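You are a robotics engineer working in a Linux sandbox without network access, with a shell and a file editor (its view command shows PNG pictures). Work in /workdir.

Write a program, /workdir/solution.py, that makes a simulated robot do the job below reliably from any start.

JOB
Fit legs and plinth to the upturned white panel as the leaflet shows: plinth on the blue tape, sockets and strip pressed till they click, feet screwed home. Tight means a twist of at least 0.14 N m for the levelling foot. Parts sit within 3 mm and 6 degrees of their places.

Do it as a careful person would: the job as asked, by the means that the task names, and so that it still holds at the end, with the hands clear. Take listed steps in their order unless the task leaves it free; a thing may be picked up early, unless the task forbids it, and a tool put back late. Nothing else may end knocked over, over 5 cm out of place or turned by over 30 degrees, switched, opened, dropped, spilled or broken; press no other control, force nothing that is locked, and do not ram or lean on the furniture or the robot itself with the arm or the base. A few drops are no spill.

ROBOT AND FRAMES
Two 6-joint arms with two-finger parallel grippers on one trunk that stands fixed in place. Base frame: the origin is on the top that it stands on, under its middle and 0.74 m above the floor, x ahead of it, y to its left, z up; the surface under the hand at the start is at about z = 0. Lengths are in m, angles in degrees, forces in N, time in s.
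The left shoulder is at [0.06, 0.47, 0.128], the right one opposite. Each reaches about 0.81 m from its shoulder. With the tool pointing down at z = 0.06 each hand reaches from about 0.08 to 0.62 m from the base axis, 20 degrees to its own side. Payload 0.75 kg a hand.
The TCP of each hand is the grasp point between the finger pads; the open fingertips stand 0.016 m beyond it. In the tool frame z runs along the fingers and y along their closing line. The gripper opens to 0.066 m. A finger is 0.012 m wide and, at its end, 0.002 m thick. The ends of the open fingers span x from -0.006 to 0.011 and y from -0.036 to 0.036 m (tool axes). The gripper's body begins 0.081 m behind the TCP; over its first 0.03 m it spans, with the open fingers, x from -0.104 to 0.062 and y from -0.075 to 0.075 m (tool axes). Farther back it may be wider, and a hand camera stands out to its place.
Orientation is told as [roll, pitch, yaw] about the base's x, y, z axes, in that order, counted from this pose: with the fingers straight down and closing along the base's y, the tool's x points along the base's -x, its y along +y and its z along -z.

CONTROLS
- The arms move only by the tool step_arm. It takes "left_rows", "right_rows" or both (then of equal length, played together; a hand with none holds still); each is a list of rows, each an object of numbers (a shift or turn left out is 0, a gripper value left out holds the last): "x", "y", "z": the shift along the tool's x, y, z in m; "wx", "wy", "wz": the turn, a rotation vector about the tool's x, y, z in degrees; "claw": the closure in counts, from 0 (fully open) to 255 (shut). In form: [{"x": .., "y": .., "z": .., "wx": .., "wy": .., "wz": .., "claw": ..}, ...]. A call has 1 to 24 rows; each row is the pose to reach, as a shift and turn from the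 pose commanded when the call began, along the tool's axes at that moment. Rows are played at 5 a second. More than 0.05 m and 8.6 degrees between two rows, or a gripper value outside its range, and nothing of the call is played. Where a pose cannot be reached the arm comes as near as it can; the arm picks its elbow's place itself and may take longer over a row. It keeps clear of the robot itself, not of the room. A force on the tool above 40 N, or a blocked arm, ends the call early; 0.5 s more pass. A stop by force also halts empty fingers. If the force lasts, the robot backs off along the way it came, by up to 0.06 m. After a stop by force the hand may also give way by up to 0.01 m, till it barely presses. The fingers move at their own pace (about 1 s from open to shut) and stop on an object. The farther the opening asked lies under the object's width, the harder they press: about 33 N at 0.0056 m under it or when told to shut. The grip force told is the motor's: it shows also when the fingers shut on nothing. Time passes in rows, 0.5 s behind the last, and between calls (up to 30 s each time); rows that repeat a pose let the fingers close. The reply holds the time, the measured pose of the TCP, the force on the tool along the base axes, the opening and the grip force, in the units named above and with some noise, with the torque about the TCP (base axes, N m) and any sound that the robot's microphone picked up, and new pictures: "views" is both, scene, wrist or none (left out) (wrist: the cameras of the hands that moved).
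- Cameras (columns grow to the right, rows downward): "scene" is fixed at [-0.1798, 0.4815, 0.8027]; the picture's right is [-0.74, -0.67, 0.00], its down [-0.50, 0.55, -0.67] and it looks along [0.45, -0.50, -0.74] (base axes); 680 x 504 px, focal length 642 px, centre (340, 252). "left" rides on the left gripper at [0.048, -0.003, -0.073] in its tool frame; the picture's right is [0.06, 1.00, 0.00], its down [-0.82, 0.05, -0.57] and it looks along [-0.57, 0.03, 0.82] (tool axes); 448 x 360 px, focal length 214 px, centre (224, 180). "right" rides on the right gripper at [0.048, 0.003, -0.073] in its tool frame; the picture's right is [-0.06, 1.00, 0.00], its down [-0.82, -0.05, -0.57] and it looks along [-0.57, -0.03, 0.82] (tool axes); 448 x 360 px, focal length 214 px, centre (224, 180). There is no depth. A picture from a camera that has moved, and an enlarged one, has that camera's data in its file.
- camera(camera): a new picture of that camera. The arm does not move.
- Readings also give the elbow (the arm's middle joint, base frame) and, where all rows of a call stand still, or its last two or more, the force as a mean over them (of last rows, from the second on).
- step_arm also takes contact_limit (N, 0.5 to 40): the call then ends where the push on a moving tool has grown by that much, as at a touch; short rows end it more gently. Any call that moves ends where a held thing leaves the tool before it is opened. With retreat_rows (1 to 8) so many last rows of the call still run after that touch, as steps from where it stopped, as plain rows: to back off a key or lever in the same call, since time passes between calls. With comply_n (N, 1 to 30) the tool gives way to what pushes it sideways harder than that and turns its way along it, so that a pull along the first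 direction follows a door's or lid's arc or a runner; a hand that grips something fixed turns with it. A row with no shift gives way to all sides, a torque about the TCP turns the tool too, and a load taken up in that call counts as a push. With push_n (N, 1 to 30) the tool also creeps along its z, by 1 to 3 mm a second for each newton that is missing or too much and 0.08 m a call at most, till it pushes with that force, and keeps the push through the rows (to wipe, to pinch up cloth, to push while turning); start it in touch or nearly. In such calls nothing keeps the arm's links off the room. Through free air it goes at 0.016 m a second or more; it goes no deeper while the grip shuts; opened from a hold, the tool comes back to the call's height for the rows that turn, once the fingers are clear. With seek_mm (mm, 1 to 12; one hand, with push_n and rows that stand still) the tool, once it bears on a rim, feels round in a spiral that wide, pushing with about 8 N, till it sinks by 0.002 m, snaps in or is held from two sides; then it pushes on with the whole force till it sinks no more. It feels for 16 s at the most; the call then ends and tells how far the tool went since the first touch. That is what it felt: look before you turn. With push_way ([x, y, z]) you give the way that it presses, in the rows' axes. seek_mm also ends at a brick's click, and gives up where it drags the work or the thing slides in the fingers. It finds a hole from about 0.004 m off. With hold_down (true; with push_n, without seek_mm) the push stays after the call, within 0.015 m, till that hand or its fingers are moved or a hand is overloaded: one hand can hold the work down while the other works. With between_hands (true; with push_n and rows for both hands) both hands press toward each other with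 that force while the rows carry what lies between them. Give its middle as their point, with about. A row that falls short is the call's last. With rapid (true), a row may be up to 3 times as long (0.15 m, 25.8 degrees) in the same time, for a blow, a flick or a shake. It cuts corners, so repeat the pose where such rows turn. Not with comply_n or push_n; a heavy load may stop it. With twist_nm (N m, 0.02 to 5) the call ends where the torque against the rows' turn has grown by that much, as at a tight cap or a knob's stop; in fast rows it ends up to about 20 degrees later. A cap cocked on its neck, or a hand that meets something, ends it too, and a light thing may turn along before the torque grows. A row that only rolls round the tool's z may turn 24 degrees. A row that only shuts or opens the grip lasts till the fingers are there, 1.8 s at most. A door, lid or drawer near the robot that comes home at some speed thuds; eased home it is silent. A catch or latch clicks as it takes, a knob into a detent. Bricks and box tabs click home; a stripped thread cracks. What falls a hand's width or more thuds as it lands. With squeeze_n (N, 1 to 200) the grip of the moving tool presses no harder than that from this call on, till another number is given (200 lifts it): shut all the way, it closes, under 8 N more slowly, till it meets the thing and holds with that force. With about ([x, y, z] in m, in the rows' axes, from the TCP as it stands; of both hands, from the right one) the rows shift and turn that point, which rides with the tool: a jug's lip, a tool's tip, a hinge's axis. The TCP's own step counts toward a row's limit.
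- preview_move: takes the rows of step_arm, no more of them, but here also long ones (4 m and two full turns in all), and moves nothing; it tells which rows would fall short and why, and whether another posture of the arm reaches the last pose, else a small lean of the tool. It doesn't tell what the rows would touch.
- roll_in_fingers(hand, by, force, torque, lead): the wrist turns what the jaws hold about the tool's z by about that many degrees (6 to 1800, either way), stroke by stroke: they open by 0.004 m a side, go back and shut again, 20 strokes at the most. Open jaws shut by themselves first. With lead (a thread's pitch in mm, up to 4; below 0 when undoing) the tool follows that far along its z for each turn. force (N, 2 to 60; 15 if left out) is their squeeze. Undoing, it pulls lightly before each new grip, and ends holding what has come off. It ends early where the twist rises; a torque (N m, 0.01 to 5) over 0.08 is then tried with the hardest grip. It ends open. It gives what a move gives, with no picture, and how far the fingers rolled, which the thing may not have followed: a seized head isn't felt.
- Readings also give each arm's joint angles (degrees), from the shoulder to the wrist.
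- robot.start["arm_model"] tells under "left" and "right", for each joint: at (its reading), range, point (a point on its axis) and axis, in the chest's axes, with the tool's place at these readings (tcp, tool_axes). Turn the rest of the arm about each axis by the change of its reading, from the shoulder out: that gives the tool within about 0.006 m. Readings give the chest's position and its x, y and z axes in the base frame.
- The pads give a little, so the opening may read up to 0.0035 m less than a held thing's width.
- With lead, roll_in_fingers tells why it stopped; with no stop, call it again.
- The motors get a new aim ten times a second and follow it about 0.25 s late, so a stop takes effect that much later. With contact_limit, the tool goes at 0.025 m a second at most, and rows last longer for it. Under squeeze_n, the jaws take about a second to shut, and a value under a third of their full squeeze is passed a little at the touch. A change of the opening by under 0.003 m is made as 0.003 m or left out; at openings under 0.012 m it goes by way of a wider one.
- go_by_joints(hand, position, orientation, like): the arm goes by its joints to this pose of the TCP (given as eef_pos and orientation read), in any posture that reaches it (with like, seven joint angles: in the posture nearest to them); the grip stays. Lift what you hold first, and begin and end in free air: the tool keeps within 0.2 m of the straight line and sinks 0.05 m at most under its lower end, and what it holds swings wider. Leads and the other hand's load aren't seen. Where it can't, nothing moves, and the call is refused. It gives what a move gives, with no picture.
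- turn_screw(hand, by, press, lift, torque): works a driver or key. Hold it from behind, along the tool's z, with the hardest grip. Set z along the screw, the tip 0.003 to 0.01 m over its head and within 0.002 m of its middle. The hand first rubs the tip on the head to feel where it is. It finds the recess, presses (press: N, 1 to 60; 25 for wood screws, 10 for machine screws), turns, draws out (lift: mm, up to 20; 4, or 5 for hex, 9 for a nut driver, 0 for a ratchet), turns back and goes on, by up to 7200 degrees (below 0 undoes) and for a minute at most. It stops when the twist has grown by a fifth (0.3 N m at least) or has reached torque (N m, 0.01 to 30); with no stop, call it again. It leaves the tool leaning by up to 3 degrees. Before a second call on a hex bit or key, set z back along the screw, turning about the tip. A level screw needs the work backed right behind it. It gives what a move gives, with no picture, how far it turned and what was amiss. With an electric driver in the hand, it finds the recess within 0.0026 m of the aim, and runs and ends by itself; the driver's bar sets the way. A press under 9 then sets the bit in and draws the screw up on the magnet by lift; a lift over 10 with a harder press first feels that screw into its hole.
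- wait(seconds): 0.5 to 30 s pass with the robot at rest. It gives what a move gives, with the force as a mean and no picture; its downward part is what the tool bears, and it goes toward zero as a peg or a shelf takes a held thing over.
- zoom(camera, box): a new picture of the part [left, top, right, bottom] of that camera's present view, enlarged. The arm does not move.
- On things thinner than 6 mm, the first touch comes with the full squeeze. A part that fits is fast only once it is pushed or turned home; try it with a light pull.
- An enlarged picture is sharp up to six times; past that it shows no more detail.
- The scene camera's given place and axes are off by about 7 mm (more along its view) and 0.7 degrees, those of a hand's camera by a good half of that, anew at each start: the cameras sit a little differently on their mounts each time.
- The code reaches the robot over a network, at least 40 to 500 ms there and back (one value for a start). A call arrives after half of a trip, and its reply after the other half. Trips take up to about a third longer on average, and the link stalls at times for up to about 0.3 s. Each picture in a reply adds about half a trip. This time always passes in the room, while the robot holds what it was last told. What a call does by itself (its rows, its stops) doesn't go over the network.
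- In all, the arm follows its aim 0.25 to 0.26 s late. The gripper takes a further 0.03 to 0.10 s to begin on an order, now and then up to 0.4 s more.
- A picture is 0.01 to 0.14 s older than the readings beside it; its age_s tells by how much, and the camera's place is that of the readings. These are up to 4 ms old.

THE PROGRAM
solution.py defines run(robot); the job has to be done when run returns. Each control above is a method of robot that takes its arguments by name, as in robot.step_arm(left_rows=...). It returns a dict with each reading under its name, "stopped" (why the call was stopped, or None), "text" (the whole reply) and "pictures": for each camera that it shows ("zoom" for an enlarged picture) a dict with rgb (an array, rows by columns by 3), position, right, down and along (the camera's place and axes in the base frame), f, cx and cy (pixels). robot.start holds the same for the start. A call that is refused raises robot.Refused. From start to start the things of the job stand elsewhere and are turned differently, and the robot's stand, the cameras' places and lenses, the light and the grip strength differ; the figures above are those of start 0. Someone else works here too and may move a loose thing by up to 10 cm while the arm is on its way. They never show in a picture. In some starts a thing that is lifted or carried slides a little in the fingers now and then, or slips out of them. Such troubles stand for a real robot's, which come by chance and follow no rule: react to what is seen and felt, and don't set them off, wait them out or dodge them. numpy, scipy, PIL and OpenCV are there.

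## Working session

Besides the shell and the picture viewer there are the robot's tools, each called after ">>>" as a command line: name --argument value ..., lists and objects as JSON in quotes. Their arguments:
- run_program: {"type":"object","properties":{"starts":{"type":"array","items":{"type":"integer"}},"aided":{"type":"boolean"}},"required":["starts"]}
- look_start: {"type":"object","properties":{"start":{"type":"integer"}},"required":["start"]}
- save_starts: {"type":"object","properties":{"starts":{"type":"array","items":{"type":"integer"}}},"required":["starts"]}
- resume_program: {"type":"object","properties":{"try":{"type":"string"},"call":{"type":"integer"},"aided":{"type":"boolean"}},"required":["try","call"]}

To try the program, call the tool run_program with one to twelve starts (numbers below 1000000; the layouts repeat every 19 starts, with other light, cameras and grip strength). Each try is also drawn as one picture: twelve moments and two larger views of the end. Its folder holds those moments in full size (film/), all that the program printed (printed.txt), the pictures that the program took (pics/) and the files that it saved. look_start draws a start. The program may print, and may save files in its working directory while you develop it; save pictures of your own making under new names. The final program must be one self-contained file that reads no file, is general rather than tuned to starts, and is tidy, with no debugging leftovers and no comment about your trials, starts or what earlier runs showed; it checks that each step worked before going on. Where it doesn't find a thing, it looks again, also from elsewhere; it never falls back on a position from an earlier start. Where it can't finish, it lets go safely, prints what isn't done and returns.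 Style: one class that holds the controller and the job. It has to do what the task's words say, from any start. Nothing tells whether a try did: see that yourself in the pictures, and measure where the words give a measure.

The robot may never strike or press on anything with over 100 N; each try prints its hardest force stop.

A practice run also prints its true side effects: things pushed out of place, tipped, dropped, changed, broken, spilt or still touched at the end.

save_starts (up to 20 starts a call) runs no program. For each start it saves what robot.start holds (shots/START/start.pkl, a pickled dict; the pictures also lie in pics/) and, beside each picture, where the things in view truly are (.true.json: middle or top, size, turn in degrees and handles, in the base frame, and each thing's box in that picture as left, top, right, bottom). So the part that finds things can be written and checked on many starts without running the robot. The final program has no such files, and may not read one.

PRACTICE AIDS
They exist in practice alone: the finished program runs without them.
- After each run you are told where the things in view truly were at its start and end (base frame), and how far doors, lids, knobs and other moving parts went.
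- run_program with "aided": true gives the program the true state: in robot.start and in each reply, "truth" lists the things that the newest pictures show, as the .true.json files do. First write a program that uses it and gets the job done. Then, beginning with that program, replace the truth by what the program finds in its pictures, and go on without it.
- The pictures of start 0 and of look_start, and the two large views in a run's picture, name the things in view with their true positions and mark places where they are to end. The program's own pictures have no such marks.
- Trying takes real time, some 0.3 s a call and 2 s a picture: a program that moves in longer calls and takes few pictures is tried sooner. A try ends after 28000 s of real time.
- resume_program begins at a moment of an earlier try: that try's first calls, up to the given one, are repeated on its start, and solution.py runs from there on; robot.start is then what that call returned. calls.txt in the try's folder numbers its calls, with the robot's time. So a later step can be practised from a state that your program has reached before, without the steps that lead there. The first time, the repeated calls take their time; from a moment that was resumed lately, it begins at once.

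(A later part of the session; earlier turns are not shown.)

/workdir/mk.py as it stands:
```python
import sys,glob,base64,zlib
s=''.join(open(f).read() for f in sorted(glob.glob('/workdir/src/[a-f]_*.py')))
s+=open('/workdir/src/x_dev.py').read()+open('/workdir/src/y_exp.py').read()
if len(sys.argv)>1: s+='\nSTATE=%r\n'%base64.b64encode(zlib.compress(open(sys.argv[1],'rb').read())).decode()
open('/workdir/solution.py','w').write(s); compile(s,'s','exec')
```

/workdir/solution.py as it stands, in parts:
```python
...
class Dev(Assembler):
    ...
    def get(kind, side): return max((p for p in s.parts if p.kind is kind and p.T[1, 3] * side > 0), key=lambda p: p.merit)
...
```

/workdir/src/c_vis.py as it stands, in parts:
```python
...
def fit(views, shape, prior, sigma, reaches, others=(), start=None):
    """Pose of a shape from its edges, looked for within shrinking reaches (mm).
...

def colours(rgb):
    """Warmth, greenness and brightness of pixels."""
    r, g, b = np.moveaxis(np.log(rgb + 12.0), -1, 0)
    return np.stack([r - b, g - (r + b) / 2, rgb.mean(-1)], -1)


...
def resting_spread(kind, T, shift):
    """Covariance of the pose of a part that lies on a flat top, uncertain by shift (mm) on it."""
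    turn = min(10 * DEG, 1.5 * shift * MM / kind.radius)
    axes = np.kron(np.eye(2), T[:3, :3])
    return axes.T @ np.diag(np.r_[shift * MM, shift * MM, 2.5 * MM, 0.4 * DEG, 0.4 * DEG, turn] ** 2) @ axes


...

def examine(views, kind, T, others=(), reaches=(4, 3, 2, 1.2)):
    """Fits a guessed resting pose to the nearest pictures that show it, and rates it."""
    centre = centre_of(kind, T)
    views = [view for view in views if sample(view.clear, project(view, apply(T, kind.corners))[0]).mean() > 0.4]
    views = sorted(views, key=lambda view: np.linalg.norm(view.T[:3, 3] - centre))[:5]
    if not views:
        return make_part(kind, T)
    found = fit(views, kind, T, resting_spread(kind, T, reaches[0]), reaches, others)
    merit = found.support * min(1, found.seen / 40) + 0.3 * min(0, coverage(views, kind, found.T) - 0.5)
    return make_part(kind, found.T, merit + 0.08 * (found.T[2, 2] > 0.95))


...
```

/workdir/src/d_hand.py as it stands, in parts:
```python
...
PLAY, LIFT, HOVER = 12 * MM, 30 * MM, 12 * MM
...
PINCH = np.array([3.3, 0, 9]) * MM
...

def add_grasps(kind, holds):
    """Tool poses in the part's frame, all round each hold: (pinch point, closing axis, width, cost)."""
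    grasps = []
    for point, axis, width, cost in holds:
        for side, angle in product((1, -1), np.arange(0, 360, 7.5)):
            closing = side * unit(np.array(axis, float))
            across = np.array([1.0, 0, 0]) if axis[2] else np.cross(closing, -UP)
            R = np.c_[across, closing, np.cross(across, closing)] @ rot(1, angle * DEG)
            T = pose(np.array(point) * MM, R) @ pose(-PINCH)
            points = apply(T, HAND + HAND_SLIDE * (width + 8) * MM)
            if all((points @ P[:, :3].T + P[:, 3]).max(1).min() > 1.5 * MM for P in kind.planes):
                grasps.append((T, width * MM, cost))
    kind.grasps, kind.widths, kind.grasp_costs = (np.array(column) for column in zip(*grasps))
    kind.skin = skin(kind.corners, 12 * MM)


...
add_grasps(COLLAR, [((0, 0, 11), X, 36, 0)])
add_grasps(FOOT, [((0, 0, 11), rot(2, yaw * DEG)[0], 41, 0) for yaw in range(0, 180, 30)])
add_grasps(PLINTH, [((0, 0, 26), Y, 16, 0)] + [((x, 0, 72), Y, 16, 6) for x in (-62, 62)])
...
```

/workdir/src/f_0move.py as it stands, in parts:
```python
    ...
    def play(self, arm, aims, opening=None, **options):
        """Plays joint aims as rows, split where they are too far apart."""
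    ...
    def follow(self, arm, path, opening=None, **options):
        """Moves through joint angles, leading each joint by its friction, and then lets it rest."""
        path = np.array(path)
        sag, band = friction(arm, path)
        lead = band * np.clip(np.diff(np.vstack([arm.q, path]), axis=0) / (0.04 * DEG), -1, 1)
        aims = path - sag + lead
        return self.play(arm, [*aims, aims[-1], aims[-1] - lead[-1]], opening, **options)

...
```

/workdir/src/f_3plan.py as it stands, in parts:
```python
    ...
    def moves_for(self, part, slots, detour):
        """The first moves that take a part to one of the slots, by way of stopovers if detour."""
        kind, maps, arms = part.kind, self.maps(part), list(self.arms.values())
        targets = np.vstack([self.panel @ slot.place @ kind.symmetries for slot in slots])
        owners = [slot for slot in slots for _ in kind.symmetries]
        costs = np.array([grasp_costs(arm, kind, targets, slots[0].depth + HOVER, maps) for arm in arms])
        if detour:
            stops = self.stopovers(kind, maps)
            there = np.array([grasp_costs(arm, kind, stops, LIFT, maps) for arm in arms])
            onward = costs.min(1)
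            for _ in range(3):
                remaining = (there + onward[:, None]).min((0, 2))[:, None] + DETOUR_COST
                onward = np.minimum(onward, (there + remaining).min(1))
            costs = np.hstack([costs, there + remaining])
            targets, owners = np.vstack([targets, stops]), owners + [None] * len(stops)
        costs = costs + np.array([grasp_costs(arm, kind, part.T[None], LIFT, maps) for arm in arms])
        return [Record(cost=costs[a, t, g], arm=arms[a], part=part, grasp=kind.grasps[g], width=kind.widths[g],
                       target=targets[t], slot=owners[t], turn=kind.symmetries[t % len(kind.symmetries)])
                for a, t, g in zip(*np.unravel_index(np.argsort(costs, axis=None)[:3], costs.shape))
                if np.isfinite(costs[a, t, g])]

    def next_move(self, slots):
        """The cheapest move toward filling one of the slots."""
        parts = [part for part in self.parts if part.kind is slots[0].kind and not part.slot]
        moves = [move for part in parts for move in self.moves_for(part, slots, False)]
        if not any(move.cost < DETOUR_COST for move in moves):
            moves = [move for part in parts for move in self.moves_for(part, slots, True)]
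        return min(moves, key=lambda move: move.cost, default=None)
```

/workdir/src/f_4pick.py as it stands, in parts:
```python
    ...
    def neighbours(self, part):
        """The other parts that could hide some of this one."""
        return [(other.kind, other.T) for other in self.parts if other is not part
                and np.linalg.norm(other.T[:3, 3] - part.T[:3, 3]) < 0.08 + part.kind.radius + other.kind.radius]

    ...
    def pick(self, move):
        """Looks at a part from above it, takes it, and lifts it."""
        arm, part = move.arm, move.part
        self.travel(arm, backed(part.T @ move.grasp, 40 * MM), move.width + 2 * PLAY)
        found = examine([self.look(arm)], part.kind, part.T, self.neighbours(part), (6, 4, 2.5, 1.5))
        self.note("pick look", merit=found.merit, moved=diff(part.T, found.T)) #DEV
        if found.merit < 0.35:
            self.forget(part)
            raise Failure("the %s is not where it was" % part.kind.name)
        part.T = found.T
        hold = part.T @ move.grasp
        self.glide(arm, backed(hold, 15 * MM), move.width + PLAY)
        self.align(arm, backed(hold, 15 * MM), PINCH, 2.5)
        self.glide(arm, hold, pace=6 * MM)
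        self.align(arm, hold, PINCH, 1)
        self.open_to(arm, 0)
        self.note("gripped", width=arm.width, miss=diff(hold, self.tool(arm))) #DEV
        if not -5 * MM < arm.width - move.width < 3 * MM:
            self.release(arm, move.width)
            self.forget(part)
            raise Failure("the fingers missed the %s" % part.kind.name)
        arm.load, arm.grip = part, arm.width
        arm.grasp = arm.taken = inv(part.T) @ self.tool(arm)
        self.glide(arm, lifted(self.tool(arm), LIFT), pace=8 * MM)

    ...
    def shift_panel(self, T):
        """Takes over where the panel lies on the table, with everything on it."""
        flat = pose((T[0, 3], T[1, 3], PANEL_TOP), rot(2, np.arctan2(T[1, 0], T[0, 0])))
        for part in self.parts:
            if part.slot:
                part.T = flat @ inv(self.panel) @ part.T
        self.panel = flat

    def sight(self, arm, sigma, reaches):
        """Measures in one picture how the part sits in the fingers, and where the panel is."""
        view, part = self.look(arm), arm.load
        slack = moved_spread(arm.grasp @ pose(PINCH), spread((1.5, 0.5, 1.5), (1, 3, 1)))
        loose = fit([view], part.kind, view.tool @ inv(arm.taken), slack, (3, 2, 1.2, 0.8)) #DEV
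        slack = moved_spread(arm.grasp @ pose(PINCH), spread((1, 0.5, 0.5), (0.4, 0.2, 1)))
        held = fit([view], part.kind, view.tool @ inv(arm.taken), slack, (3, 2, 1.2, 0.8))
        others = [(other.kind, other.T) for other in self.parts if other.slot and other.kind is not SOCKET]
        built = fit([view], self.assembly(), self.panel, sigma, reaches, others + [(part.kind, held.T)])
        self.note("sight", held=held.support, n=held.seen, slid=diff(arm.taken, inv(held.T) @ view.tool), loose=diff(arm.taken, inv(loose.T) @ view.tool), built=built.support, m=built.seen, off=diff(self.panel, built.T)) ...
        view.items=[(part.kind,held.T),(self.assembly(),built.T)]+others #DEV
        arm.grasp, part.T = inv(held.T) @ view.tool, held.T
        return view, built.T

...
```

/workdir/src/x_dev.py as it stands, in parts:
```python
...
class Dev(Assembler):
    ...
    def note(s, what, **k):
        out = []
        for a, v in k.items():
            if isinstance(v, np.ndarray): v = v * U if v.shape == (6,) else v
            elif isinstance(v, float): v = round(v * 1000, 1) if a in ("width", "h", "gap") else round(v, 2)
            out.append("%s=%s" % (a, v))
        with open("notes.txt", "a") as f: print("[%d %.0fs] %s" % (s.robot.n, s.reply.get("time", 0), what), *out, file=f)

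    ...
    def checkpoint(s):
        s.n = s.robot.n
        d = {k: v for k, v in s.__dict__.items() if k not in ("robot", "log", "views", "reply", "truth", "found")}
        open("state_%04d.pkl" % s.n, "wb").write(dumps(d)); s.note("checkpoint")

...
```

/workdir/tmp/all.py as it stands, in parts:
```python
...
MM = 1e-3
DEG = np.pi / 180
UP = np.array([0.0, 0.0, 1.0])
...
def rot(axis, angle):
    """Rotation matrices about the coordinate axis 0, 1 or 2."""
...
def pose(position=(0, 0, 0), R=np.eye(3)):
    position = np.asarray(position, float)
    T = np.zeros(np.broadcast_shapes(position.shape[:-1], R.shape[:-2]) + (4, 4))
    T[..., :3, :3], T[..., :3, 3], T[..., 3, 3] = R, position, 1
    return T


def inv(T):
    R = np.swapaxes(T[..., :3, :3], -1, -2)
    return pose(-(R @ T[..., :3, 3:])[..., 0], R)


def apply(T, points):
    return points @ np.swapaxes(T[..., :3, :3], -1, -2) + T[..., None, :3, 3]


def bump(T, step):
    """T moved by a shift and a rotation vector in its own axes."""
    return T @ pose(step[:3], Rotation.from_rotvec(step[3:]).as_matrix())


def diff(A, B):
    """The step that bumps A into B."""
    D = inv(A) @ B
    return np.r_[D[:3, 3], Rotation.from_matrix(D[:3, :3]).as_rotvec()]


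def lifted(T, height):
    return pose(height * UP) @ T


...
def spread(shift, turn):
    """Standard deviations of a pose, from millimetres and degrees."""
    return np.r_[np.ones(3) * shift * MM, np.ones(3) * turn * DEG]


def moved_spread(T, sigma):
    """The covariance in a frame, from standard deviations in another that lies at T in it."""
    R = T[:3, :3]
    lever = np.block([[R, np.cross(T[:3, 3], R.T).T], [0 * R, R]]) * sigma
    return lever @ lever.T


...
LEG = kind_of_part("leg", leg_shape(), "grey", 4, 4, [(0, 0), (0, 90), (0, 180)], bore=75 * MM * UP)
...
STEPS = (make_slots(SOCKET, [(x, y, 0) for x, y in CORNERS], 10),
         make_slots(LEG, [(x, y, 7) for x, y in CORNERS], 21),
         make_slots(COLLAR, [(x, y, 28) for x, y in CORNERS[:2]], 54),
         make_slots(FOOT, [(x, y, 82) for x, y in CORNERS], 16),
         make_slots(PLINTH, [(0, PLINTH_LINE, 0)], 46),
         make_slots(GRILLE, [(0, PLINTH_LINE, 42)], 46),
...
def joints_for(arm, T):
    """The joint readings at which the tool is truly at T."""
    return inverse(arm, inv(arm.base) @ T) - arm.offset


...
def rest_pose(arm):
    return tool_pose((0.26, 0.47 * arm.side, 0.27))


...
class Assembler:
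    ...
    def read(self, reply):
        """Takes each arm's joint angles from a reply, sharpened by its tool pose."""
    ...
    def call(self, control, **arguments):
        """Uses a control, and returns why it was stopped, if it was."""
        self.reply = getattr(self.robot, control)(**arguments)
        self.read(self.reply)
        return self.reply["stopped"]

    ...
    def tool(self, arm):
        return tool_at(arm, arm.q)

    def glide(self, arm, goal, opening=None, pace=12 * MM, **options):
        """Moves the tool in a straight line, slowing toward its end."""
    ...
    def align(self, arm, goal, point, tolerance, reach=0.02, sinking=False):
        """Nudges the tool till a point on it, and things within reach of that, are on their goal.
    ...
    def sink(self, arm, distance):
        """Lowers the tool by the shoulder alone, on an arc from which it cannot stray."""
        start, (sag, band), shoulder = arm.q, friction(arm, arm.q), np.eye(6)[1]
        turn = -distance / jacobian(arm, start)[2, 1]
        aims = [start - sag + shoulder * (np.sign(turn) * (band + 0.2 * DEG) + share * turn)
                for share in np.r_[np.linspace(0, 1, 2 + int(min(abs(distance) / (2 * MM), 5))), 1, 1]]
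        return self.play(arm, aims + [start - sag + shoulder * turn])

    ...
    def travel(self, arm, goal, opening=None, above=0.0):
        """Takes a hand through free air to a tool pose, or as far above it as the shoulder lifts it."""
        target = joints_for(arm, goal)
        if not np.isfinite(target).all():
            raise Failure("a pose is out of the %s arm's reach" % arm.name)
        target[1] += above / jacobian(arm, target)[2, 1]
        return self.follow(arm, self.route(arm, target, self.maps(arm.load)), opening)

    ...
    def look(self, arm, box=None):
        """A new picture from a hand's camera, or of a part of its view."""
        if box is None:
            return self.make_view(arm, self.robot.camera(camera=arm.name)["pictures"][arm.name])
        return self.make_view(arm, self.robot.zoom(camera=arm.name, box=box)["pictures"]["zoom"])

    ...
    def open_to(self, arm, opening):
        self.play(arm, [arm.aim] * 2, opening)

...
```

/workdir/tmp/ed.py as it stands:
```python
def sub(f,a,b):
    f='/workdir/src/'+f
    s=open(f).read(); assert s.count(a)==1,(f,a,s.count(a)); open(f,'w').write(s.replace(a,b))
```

```bash
cd /workdir && export OMP_NUM_THREADS=1 OPENBLAS_NUM_THREADS=1 && ls runs/016_start2 && python3 - <<'E'
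exec(open('tmp/ed.py').read())
sub('c_vis.py','''def colours(rgb):''','''def best_fit(views, shape, prior, covariance, reaches, others=(), tries=8):
    """The best of several fits that begin at scattered poses, since one may cling to a wrong edge."""
    steps = np.random.default_rng(0).multivariate_normal(np.zeros(6), covariance, tries // 2)
    starts = [prior] + [bump(prior, sign * step) for step in steps for sign in (1, -1)]
    fits = [fit(views, shape, prior, covariance, reaches, others, start) for start in starts]
    return max(fits, key=lambda found: found.support * found.seen ** 0.2)


def colours(rgb):''')
sub('c_vis.py','def examine(views, kind, T, others=(), reaches=(4, 3, 2, 1.2)):','def examine(views, kind, T, others=(), reaches=(4, 3, 2, 1.2), tries=0):')
sub('c_vis.py','found = fit(views, kind, T, resting_spread(kind, T, reaches[0]), reaches, others)','found = best_fit(views, kind, T, resting_spread(kind, T, reaches[0]), reaches, others, tries)')
sub('f_4pick.py','(6, 4, 2.5, 1.5))','(4, 2.5, 1.5, 1), 12)')
sub('f_4pick.py','''        slack = moved_spread(arm.grasp @ pose(PINCH), spread((1.5, 0.5, 1.5), (1, 3, 1)))
        loose = fit([view], part.kind, view.tool @ inv(arm.taken), slack, (3, 2, 1.2, 0.8)) #DEV
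''','''        slack = moved_spread(arm.grasp @ pose(PINCH), spread((1.5, 0.5, 1.5), (1, 3, 1))) #DEV
        loose = best_fit([view], part.kind, view.tool @ inv(arm.taken), slack, (2, 1.2, 0.8)) #DEV
''')
sub('f_4pick.py','held = fit([view], part.kind, view.tool @ inv(arm.taken), slack, (3, 2, 1.2, 0.8))','held = best_fit([view], part.kind, view.tool @ inv(arm.taken), slack, (2, 1.2, 0.8))')
sub('d_hand.py','def add_grasps(kind, holds):','def add_grasps(kind, holds, pinch=PINCH):')
sub('d_hand.py','@ pose(-PINCH)','@ pose(-pinch)')
sub('d_hand.py','41, 0) for yaw in range(0, 180, 30)])','42, 0) for yaw in range(0, 180, 30)], 9 * MM * UP)')
sub('f_3plan.py','''        costs = costs + np.array(''','''        costs += 4 * np.linalg.norm(targets[:, :2, 3] - part.T[:2, 3], axis=1)[:, None]
        costs = costs + np.array(''')
E
cat > src/y_exp.py <<'E'


def tr(s, name, near):
    ts = [t for t in s.reply.get("truth", []) if t["name"] == name]
    t = min(ts, key=lambda t: np.linalg.norm(np.array(t["centre"]) - near), default=None)
    return t and {k: v for k, v in t.items() if k not in ("name", "box", "size")}


def experiment(s):
        slots = [x for x in STEPS[3] if not any(p.slot is x for p in s.parts)]
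        m = s.next_move(slots); arm = m.arm; kind = m.part.kind
        s.note("MOVE " + kind.name, cost=float(m.cost), arm=arm.name, at=m.part.T[:3, 3] * 1000, to=m.target[:3, 3] * 1000, stop=m.slot is None)
        for o in s.arms.values():
            if o is not arm and np.linalg.norm(diff(s.tool(o), rest_pose(o))[:3]) > 0.03: s.travel(o, rest_pose(o))
        s.pick(m)
        def rep(w): s.note(w, at=(s.tool(arm) @ inv(arm.grasp) - target)[:3, 3] * 1000, F=arm.force, M=np.array(s.reply[arm.name + "_torque"]) * 100, width=arm.width, q6=float(arm.q[5] / DEG), t=tr(s, "levelling foot", target[:3, 3]))
        def height(): return (s.tool(arm) @ inv(arm.grasp) - target)[2, 3]
        d = m.slot.depth
        s.travel(arm, lifted(m.target, d + HOVER) @ arm.grasp, above=0.04)
        view, panel = s.sight(arm, spread((3, 3, 0.5), (0.1, 0.1, 1)), (6, 4, 2.5, 1.5, 1)); s.shift_panel(panel)
        target = s.panel @ m.slot.place @ m.turn
        leg = min((p for p in s.parts if p.slot and p.kind is LEG), key=lambda p: np.linalg.norm(p.T[:3, 3] - target[:3, 3]))
        f = fit([view], LEG, leg.T, spread(0.5, 1), (3, 2, 1.2, 0.8), s.neighbours(leg)); view.items.append((LEG, f.T))
        top = (apply(f.T, LEG.bore[None]) - apply(leg.T, LEG.bore[None]))[0]
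        s.note("leg", sup=f.support, n=f.seen, d=diff(leg.T, f.T), top=top * 1000)
        target = pose(top * [1, 1, 0]) @ target
        s.glide(arm, lifted(target, d + 5 * MM) @ arm.grasp, pace=8 * MM)
        s.align(arm, lifted(target, d) @ arm.grasp, inv(arm.grasp)[:3, 3], 0.5, 0.002, True); rep("hover")
        s.look(arm)
        for i in range(4):
            s.sink(arm, height() - d + 4 * MM if i == 0 else 3 * MM); rep("sunk")
        s.look(arm)
        s.exp = (arm, m, target); s.checkpoint()
        for by, lead in ((90, 0), (180, 2), (360, 2), (360, 2)):
            s.call("roll_in_fingers", hand=arm.name, by=by, force=15, **({"lead": lead} if lead else {})); rep("rolled")
        s.look(arm)
E
python3 mk.py runs/016_start2/state_0321.pkl
```

```text
calls.txt
film
film.png
log.pkl
notes.txt
pics
printed.txt
solution.py
state_0082.pkl
state_0100.pkl
state_0124.pkl
state_0147.pkl
state_0179.pkl
state_0201.pkl
state_0220.pkl
state_0240.pkl
state_0260.pkl
state_0282.pkl
state_0295.pkl
state_0321.pkl
```

>>> resume_program --try "016_start2" --call 321 --aided true

```text
start 2: the program ran to its end; ended at 643 s after 22 calls; force stops 0; side effects: none; picture: runs/019_start2/film.png
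truly, at the start (base frame, m): slim unit floor panel middle [0.358, 0.01, 0.009], turned 90.0 degrees; square leg middle [0.3, 0.229, 0.06], turned -89.0 degrees; square leg middle [0.307, -0.181, 0.06], turned -89.0 degrees; square leg middle [0.298, 0.313, 0.06], turned -89.0 degrees; square leg middle [0.308, -0.265, 0.06], turned -89.0 degrees; red plinth collar middle [0.451, -0.18, 0.031], turned -89.0 degrees; red plinth collar middle [0.452, -0.264, 0.031], turned -89.0 degrees; notched green plinth middle [0.344, -0.355, 0.066], turned 1.0 degrees; vent grille middle [0.444, 0.274, 0.045], turned -89.0 degrees; leg socket middle [0.23, 0.227, 0.031], turned -89.0 degrees; levelling foot middle [0.37, 0.23, 0.021], turned -89.0 degrees; leg socket middle [0.237, -0.182, 0.031], turned -89.0 degrees; levelling foot middle [0.377, -0.181, 0.021], turned -89.0 degrees; leg socket middle [0.228, 0.311, 0.031], turned -89.0 degrees; levelling foot middle [0.368, 0.314, 0.021], turned -89.0 degrees; leg socket middle [0.238, -0.266, 0.031], turned -89.0 degrees
truly, at the end (base frame, m): slim unit floor panel middle [0.358, 0.012, 0.009], turned 90.0 degrees; square leg middle [0.288, 0.102, 0.064], turned -91.0 degrees; square leg middle [0.288, -0.078, 0.064], turned -90.0 degrees; square leg middle [0.427, 0.102, 0.064], turned 180.0 degrees; square leg middle [0.427, -0.078, 0.064], turned -1.0 degrees; red plinth collar middle [0.434, -0.079, 0.055], turned 89.0 degrees; red plinth collar middle [0.433, 0.102, 0.055], turned 90.0 degrees; notched green plinth middle [0.344, -0.355, 0.066], turned 1.0 degrees; vent grille middle [0.444, 0.274, 0.045], turned -89.0 degrees; leg socket middle [0.288, 0.102, 0.027], turned -90.0 degrees; levelling foot middle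 [0.37, 0.23, 0.021], turned -89.0 degrees; leg socket middle [0.428, -0.078, 0.027], turned -90.0 degrees; levelling foot middle [0.427, -0.078, 0.108], turned 123.0 degrees; leg socket middle [0.428, 0.102, 0.027], turned -90.0 degrees; levelling foot middle [0.368, 0.314, 0.021], turned -89.0 degrees; leg socket middle [0.288, -0.078, 0.027], turned -91.0 degrees
```

```bash
cd /workdir && cat runs/019_start2/notes.txt | cut -c1-420
```

```text
[321 544s] MOVE foot cost=0.51 arm=right at=[ 379.3 -177.2   20.6] to=[428.7 -75.6 100. ] stop=False
[324 555s] pick look merit=0.69 moved=[ 0.3 -0.3  1.1  0.  -0.  -2.4]
[327 560s] gripped width=40.1 miss=[-0.1  0.4  1.  -0.  -0.   0.1]
[330 566s] sight held=0.59 n=88 slid=[-0.6 -0.5 -0.2  0.  -0.   0.2] loose=[-0.5 -0.5 -0.4  0.3  0.2  0.1] built=0.81 m=96 off=[ 0.5 -0.7  0.1  0.  -0.   0. ]
[330 566s] leg sup=0.84 n=50 d=[ 0.1  0.1  0.  -0.   0.5 -0.1] top=[-0.1  0.8  0. ]
[332 570s] align miss=0.52 nudges=1
[332 570s] hover at=[ 0.4 -0.3 19. ] F=[ 0.5 -0.1 -1. ] M=[  2. -12.   3.] width=40.1 q6=5.34 t={'centre': [0.428, -0.077, 0.118], 'yaw': -80.0, 'tilt': 0, 'foot_top_z': [0.103, 0.134]}
[334 572s] sunk at=[ 0.6 -0.4 10. ] F=[-3.4 -3.5 -1.9] M=[ 16. -20.  -5.] width=40.1 q6=5.34 t={'centre': [0.428, -0.078, 0.11], 'yaw': -80.0, 'tilt': 1, 'foot_top_z': [0.094, 0.125]}
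[335 574s] sunk at=[ 0.5 -0.3 10.1] F=[5.  3.8 2.9] M=[-19.  11.  -1.] width=40.1 q6=5.35 t={'centre': [0.428, -0.077, 0.11], 'yaw': -80.0, 'tilt': 1, 'foot_top_z': [0.094, 0.125]}
[336 576s] sunk at=[ 0.8 -0.1  9.7] F=[7.2 6.8 8.5] M=[-21.  22.   2.] width=40.1 q6=5.34 t={'centre': [0.428, -0.077, 0.109], 'yaw': -80.0, 'tilt': 1, 'foot_top_z': [0.094, 0.125]}
[337 578s] sunk at=[ 0.6 -0.4 10. ] F=[-5.5 -5.5 -2.8] M=[ 24. -20.   1.] width=40.1 q6=5.34 t={'centre': [0.428, -0.077, 0.11], 'yaw': -80.0, 'tilt': 1, 'foot_top_z': [0.094, 0.125]}
[338 578s] checkpoint
[339 585s] roll_in_fingers stop=None text=['fingers rolled: 90.0', 'strokes: 2']
[339 585s] rolled at=[1.6 0.4 8.9] F=[5.2 5.3 2.7] M=[-15.   8.  -1.] width=61.1 q6=95.09 t={'centre': [0.427, -0.078, 0.109], 'yaw': -168.0, 'tilt': 0, 'foot_top_z': [0.094, 0.124]}
[340 636s] roll_in_fingers stop=the force on the tool changed by as much as was asked; the commanded pose is now the measured one text=['stopped: the force on the tool changed by as much as was asked; the commanded pose is now the measured one', 'fingers rolled: 73.0', 'strokes: 3']
[340 636s] rolled at=[ 1.9  1.2 51.3] F=[-4.4 -4.  -4.3] M=[ 16. -11.   4.] width=65.9 q6=169.8 t={'centre': [0.427, -0.078, 0.108], 'yaw': 123.0, 'tilt': 0, 'foot_top_z': [0.093, 0.123]}
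[341 641s] roll_in_fingers stop=the jaws are shut, and hold nothing text=['fingers rolled: 0.0', 'strokes: 0', 'stopped: the jaws are shut, and hold nothing']
[341 641s] rolled at=[ 1.7  0.6 47.5] F=[10.4 10.9  2.7] M=[-18.  10.  -1.] width=0.0 q6=169.8 t={'centre': [0.427, -0.078, 0.108], 'yaw': 123.0, 'tilt': 0, 'foot_top_z': [0.093, 0.123]}
[342 643s] roll_in_fingers stop=the jaws are shut, and hold nothing text=['fingers rolled: 0.0', 'strokes: 0', 'stopped: the jaws are shut, and hold nothing']
[342 643s] rolled at=[ 1.7  0.6 47.9] F=[8.5 9.3 2.3] M=[-16.  11.   2.] width=0.0 q6=169.8 t={'centre': [0.427, -0.078, 0.108], 'yaw': 123.0, 'tilt': 0, 'foot_top_z': [0.093, 0.123]}
```

```bash
cd /workdir && export OMP_NUM_THREADS=1 OPENBLAS_NUM_THREADS=1 && python3 - <<'E'
exec(open('tmp/ed.py').read())
sub('f_0move.py','axis=0) / (0.04 * DEG), -1, 1)','axis=0) * len(path) / (0.2 * DEG), -1, 1)')
s=open('src/y_exp.py').read()
s=s[:s.index('def experiment')]+'''def experiment(s):
        arm, m, target = s.exp
        def rep(w):
            t = tr(s, "levelling foot", target[:3, 3]) or {}
            s.note(w, at=(s.tool(arm) @ inv(grasp) - target)[:3, 3] * 1000, F=arm.force, Mz=float(s.reply[arm.name + "_torque"][2]), w=float(arm.width * 1000), g=s.reply[arm.name + "_finger_force"], q6=float(arm.q[5] / DEG), lag=float((arm.aim - arm.q)[5] / DEG), z=t.get("foot_top_z"), yaw=t.get("yaw"))
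        grasp = arm.grasp; arm.load = None
        s.look(arm)
        h = (s.tool(arm) @ inv(grasp) - target)[2, 3]
        def path(a, b, h0, h1):
            n = int(abs(b - a) / 8) + 1
            return joints_for(arm, target @ pose(np.linspace(h0, h1, n + 1)[1:, None] * UP, rot(2, -np.linspace(a, b, n + 1)[1:] * DEG)) @ grasp)
        a = 0
        for i in range(10):
            s.play(arm, [arm.aim] * 2, 0, squeeze_n=6); rep("shut")
            h1 = max(h - 3 * MM * (80 - a) / 360, 0)
            s.follow(arm, path(a, 80, h, h1)); rep("turned"); h = h1
            if (arm.aim - arm.q)[5] > 0.45 * DEG: break
            s.open_to(arm, 54 * MM); a = -80
            s.follow(arm, path(80, a, h, h))
        s.look(arm); s.exp = (arm, m, target); s.checkpoint()
        s.play(arm, [arm.aim] * 2, 0, squeeze_n=200); rep("hard")
        for i in range(30):
            aim = arm.aim + np.eye(6)[5] * (0.5 if i < 12 else 2) * DEG
            s.play(arm, [aim]); rep("more")
            if "crack" in s.reply["text"]: break
        s.open_to(arm, 54 * MM)
'''
open('src/y_exp.py','w').write(s)
E
python3 mk.py runs/019_start2/state_0338.pkl
```

```text
(no output)
```

>>> resume_program --try "019_start2" --call 338 --aided true

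```text
start 2: the program ran to its end; ended at 741 s after 90 calls; force stops 0; side effects: none; picture: runs/020_start2/film.png
truly, at the start (base frame, m): slim unit floor panel middle [0.358, 0.01, 0.009], turned 90.0 degrees; square leg middle [0.3, 0.229, 0.06], turned -89.0 degrees; square leg middle [0.307, -0.181, 0.06], turned -89.0 degrees; square leg middle [0.298, 0.313, 0.06], turned -89.0 degrees; square leg middle [0.308, -0.265, 0.06], turned -89.0 degrees; red plinth collar middle [0.451, -0.18, 0.031], turned -89.0 degrees; red plinth collar middle [0.452, -0.264, 0.031], turned -89.0 degrees; notched green plinth middle [0.344, -0.355, 0.066], turned 1.0 degrees; vent grille middle [0.444, 0.274, 0.045], turned -89.0 degrees; leg socket middle [0.23, 0.227, 0.031], turned -89.0 degrees; levelling foot middle [0.37, 0.23, 0.021], turned -89.0 degrees; leg socket middle [0.237, -0.182, 0.031], turned -89.0 degrees; levelling foot middle [0.377, -0.181, 0.021], turned -89.0 degrees; leg socket middle [0.228, 0.311, 0.031], turned -89.0 degrees; levelling foot middle [0.368, 0.314, 0.021], turned -89.0 degrees; leg socket middle [0.238, -0.266, 0.031], turned -89.0 degrees
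truly, at the end (base frame, m): slim unit floor panel middle [0.377, 0.032, 0.009], turned 75.0 degrees; square leg middle [0.333, 0.137, 0.064], turned -105.0 degrees; square leg middle [0.286, -0.037, 0.064], turned -106.0 degrees; square leg middle [0.468, 0.101, 0.064], turned 165.0 degrees; square leg middle [0.421, -0.073, 0.064], turned -16.0 degrees; red plinth collar middle [0.427, -0.075, 0.055], turned 74.0 degrees; red plinth collar middle [0.473, 0.099, 0.055], turned 75.0 degrees; notched green plinth middle [0.344, -0.355, 0.066], turned 1.0 degrees; vent grille middle [0.444, 0.274, 0.045], turned -89.0 degrees; leg socket middle [0.333, 0.137, 0.027], turned -105.0 degrees; levelling foot middle [0.37, 0.23, 0.021], turned -89.0 degrees; leg socket middle [0.421, -0.073, 0.027], turned -105.0 degrees; levelling foot middle [0.421, -0.073, 0.1], turned -94.0 degrees; leg socket middle [0.468, 0.1, 0.027], turned -105.0 degrees; levelling foot middle [0.368, 0.314, 0.021], turned -89.0 degrees; leg socket middle [0.286, -0.037, 0.027], turned -106.0 degrees
```

```bash
cd /workdir && cat runs/020_start2/notes.txt | cut -c1-220
```

```text
[340 579s] shut at=[ 0.8  0.1 10.4] F=[2.9 2.6 3.6] Mz=-0.03 w=40.5 g=8.5 q6=5.35 lag=-0.01 z=[0.094, 0.125] yaw=-80.0
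[341 582s] turned at=[ 1.  -1.   9.9] F=[-3.8 -5.5 -3.9] Mz=0.03 w=40.5 g=7.8 q6=84.24 lag=0.32 z=[0.094, 0.125] yaw=-159.0
[345 591s] shut at=[0.2 0.  9.1] F=[-0.5 -1.5 -0.1] Mz=-0.01 w=40.5 g=7.3 q6=-75.2 lag=-0.13 z=[0.094, 0.125] yaw=-158.0
[347 597s] turned at=[ 1.6 -1.8  8.5] F=[-0.7 -3.   0.5] Mz=0.07 w=40.5 g=7.4 q6=84.3 lag=0.25 z=[0.092, 0.123] yaw=43.0
[351 606s] shut at=[-1.   0.1  8.7] F=[2.7 2.9 0. ] Mz=0.0 w=40.1 g=7.9 q6=-75.26 lag=-0.07 z=[0.092, 0.123] yaw=44.0
[353 612s] turned at=[ 1.4 -1.5  8. ] F=[-4.  -4.3  0. ] Mz=0.04 w=40.1 g=8.6 q6=84.33 lag=0.22 z=[0.091, 0.122] yaw=-116.0
[357 621s] shut at=[0.4 1.3 9.8] F=[3.6 4.  3.5] Mz=0.0 w=40.3 g=3.6 q6=-75.27 lag=-0.05 z=[0.091, 0.122] yaw=-115.0
[359 627s] turned at=[ 0.6 -1.5  9.3] F=[0.9 0.2 0.3] Mz=0.03 w=40.5 g=4.0 q6=84.34 lag=0.21 z=[0.091, 0.122] yaw=85.0
[363 636s] shut at=[0.6 0.4 8.6] F=[4.2 4.5 2.1] Mz=-0.04 w=39.9 g=5.1 q6=-75.35 lag=0.02 z=[0.089, 0.121] yaw=86.0
[365 641s] turned at=[ 0.9 -1.4  7.4] F=[0.1 0.4 0.4] Mz=0.07 w=40.1 g=5.7 q6=84.24 lag=0.31 z=[0.088, 0.119] yaw=-73.0
[369 650s] shut at=[ 0.4 -0.1  6.2] F=[4.9 5.1 3.1] Mz=0.01 w=40.1 g=6.5 q6=-75.25 lag=-0.08 z=[0.088, 0.119] yaw=-72.0
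[371 656s] turned at=[ 1.1 -1.5  5.7] F=[1.2 0.  0.8] Mz=0.03 w=40.1 g=6.7 q6=84.23 lag=0.33 z=[0.088, 0.118] yaw=129.0
[375 665s] shut at=[-0.1 -0.1  2.6] F=[-1.1 -2.  -0.3] Mz=0.03 w=40.9 g=8.4 q6=-75.38 lag=0.05 z=[0.087, 0.118] yaw=130.0
[377 671s] turned at=[ 1.3 -1.5  1.8] F=[-0.8 -2.4  0. ] Mz=0.04 w=40.7 g=7.0 q6=84.26 lag=0.29 z=[0.086, 0.117] yaw=-29.0
[381 680s] shut at=[-0.8 -0.7 -0.8] F=[2.8 2.2 0. ] Mz=0.01 w=40.5 g=8.3 q6=-75.27 lag=-0.06 z=[0.086, 0.116] yaw=-28.0
[383 686s] turned at=[ 1.3 -0.9 -0.3] F=[-0.9 -1.3  0. ] Mz=0.09 w=40.9 g=4.0 q6=84.13 lag=0.43 z=[0.086, 0.117] yaw=-81.0
[387 695s] shut at=[ 0.  -0.1  0.8] F=[-2.3 -2.   0.7] Mz=0.0 w=40.5 g=7.4 q6=-75.16 lag=-0.16 z=[0.085, 0.116] yaw=-79.0
[389 700s] turned at=[ 0.7 -1.   2. ] F=[1.2 0.2 0.7] Mz=0.08 w=40.5 g=3.7 q6=84.13 lag=0.43 z=[0.085, 0.116] yaw=-81.0
[393 709s] shut at=[-0.9 -0.  -0.3] F=[0.4 1.8 0.5] Mz=0.01 w=40.7 g=7.9 q6=-75.11 lag=-0.22 z=[0.085, 0.116] yaw=-80.0
[395 715s] turned at=[ 0.5 -1.2  2. ] F=[-3.4 -4.2 -1.7] Mz=0.07 w=40.5 g=4.1 q6=84.03 lag=0.53 z=[0.085, 0.116] yaw=-81.0
[396 715s] checkpoint
[397 716s] hard at=[ 0.3 -1.3  2.1] F=[ 0.1 -1.3 -1.3] Mz=0.03 w=39.7 g=29.8 q6=84.12 lag=0.44 z=[0.085, 0.116] yaw=-81.0
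[398 717s] more at=[ 0.3 -1.2  2.2] F=[-4.1 -5.4 -2.6] Mz=0.12 w=39.7 g=29.8 q6=84.52 lag=0.53 z=[0.085, 0.116] yaw=-81.0
[399 718s] more at=[ 0.3 -1.2  2.2] F=[-5.  -6.2 -2.1] Mz=0.18 w=39.7 g=29.9 q6=84.72 lag=0.84 z=[0.085, 0.116] yaw=-81.0
[400 719s] more at=[ 0.3 -1.2  2.2] F=[5.4 4.4 2.7] Mz=0.22 w=39.7 g=29.9 q6=84.92 lag=1.13 z=[0.085, 0.116] yaw=-82.0
[401 720s] more at=[ 0.3 -1.3  2.2] F=[2.2 1.4 1. ] Mz=0.26 w=39.7 g=29.3 q6=85.27 lag=1.29 z=[0.085, 0.116] yaw=-82.0
[402 720s] more at=[ 0.3 -1.2  2.2] F=[-4.7 -5.5 -2.3] Mz=0.31 w=39.7 g=30.1 q6=85.42 lag=1.64 z=[0.085, 0.116] yaw=-82.0
[403 721s] more at=[ 0.3 -1.2  2.2] F=[-1.4 -3.9 -0.6] Mz=0.38 w=39.7 g=29.9 q6=85.72 lag=1.84 z=[0.085, 0.116] yaw=-82.0
[404 722s] more at=[ 0.3 -1.3  2.1] F=[4.6 1.8 2.5] Mz=0.5 w=39.7 g=29.5 q6=85.92 lag=2.14 z=[0.085, 0.116] yaw=-83.0
[405 723s] more at=[ 0.3 -1.2  2.2] F=[-4.6 -6.2 -2.7] Mz=0.55 w=39.7 g=29.7 q6=86.12 lag=2.44 z=[0.085, 0.116] yaw=-83.0
[406 723s] more at=[ 0.4 -1.2  2.2] F=[-4.2 -6.3 -3.4] Mz=0.56 w=39.7 g=30.4 q6=86.26 lag=2.79 z=[0.085, 0.116] yaw=-83.0
[407 724s] more at=[ 0.4 -1.3  2.2] F=[ 1.4 -0.1  0. ] Mz=0.65 w=39.7 g=29.1 q6=86.81 lag=2.74 z=[0.085, 0.116] yaw=-83.0
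[408 725s] more at=[ 0.4 -1.3  2.2] F=[ 1.5 -1.   0.8] Mz=0.63 w=39.7 g=29.4 q6=87.21 lag=2.84 z=[0.085, 0.116] yaw=-83.0
[409 726s] more at=[ 0.3 -1.3  2.2] F=[1.4 0.8 1. ] Mz=0.71 w=39.7 g=29.4 q6=87.66 lag=2.89 z=[0.085, 0.116] yaw=-83.0
[410 727s] more at=[ 0.3 -1.2  2.2] F=[2.7 0.6 2.3] Mz=0.75 w=39.7 g=29.3 q6=89.41 lag=3.14 z=[0.085, 0.116] yaw=-83.0
[411 727s] more at=[ 0.  -0.9  2.3] F=[ 0.7 -1.6  2.8] Mz=0.69 w=39.7 g=29.6 q6=91.6 lag=2.96 z=[0.085, 0.116] yaw=-85.0
[412 728s] more at=[-0.4 -0.5  2.4] F=[-3.  -2.6  1.1] Mz=0.62 w=39.7 g=30.2 q6=93.41 lag=3.14 z=[0.085, 0.116] yaw=-86.0
[413 729s] more at=[-0.9  0.1  2.4] F=[-2.3 -3.6  0.2] Mz=0.72 w=39.7 g=29.9 q6=95.64 lag=2.92 z=[0.085, 0.116] yaw=-88.0
[414 730s] more at=[-1.4  0.5  2.5] F=[-4.6 -5.9 -2.1] Mz=0.67 w=39.7 g=30.3 q6=97.6 lag=2.95 z=[0.085, 0.116] yaw=-90.0
[415 730s] more at=[-2.2 -0.1  2.7] F=[-5.9 -6.3 -5.9] Mz=0.66 w=39.7 g=29.4 q6=99.58 lag=2.98 z=[0.085, 0.116] yaw=-92.0
[416 731s] more at=[-2.5  0.2  2.5] F=[6.  6.  9.2] Mz=0.83 w=39.7 g=29.9 q6=101.02 lag=3.53 z=[0.085, 0.116] yaw=-93.0
[417 732s] more at=[-4.1  0.3  2.5] F=[ -9.8 -10.   -5. ] Mz=0.76 w=39.7 g=30.2 q6=103.42 lag=3.14 z=[0.085, 0.116] yaw=-95.0
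[418 733s] more at=[-4.4  0.7  2.6] F=[-3.9 -2.9 -2.2] Mz=0.77 w=39.7 g=30.4 q6=105.23 lag=3.32 z=[0.085, 0.116] yaw=-96.0
[419 734s] more at=[-4.   0.5  2.6] F=[-0.8 -0.1  2.8] Mz=0.69 w=39.9 g=29.6 q6=107.73 lag=2.83 z=[0.085, 0.116] yaw=-97.0
[420 734s] more at=[-3.5  0.2  2.7] F=[-4.8 -4.9  0.8] Mz=0.64 w=39.9 g=30.1 q6=109.81 lag=2.74 z=[0.085, 0.116] yaw=-96.0
[421 735s] more at=[-3.   0.1  2.8] F=[-2.3 -2.3  2.3] Mz=0.62 w=39.7 g=30.0 q6=111.95 lag=2.61 z=[0.085, 0.117] yaw=-96.0
[422 736s] more at=[-2.8 -0.4  2.9] F=[-4.5 -4.7  0. ] Mz=0.57 w=39.7 g=30.7 q6=114.03 lag=2.53 z=[0.085, 0.117] yaw=-96.0
[423 737s] more at=[-2.9 -0.6  3.4] F=[-5.8 -7.2 -0.5] Mz=0.55 w=39.5 g=29.3 q6=115.97 lag=2.59 z=[0.085, 0.117] yaw=-96.0
[424 738s] more at=[-2.7 -0.7  3.5] F=[-3.2 -4.1  2.7] Mz=0.68 w=39.5 g=29.3 q6=118.13 lag=2.43 z=[0.084, 0.117] yaw=-96.0
[425 738s] more at=[-2.7 -0.5  3.5] F=[-2.9 -3.5  1.9] Mz=0.71 w=39.5 g=29.1 q6=119.74 lag=2.82 z=[0.084, 0.117] yaw=-96.0
[426 739s] more at=[-2.6 -0.2  3.6] F=[0.5 0.2 3.6] Mz=0.74 w=39.5 g=29.2 q6=121.64 lag=2.91 z=[0.085, 0.117] yaw=-97.0
[427 740s] more at=[-3.1 -0.   3.5] F=[-9.8 -9.8 -6.3] Mz=0.69 w=39.5 g=28.7 q6=123.43 lag=3.12 z=[0.085, 0.117] yaw=-98.0
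```

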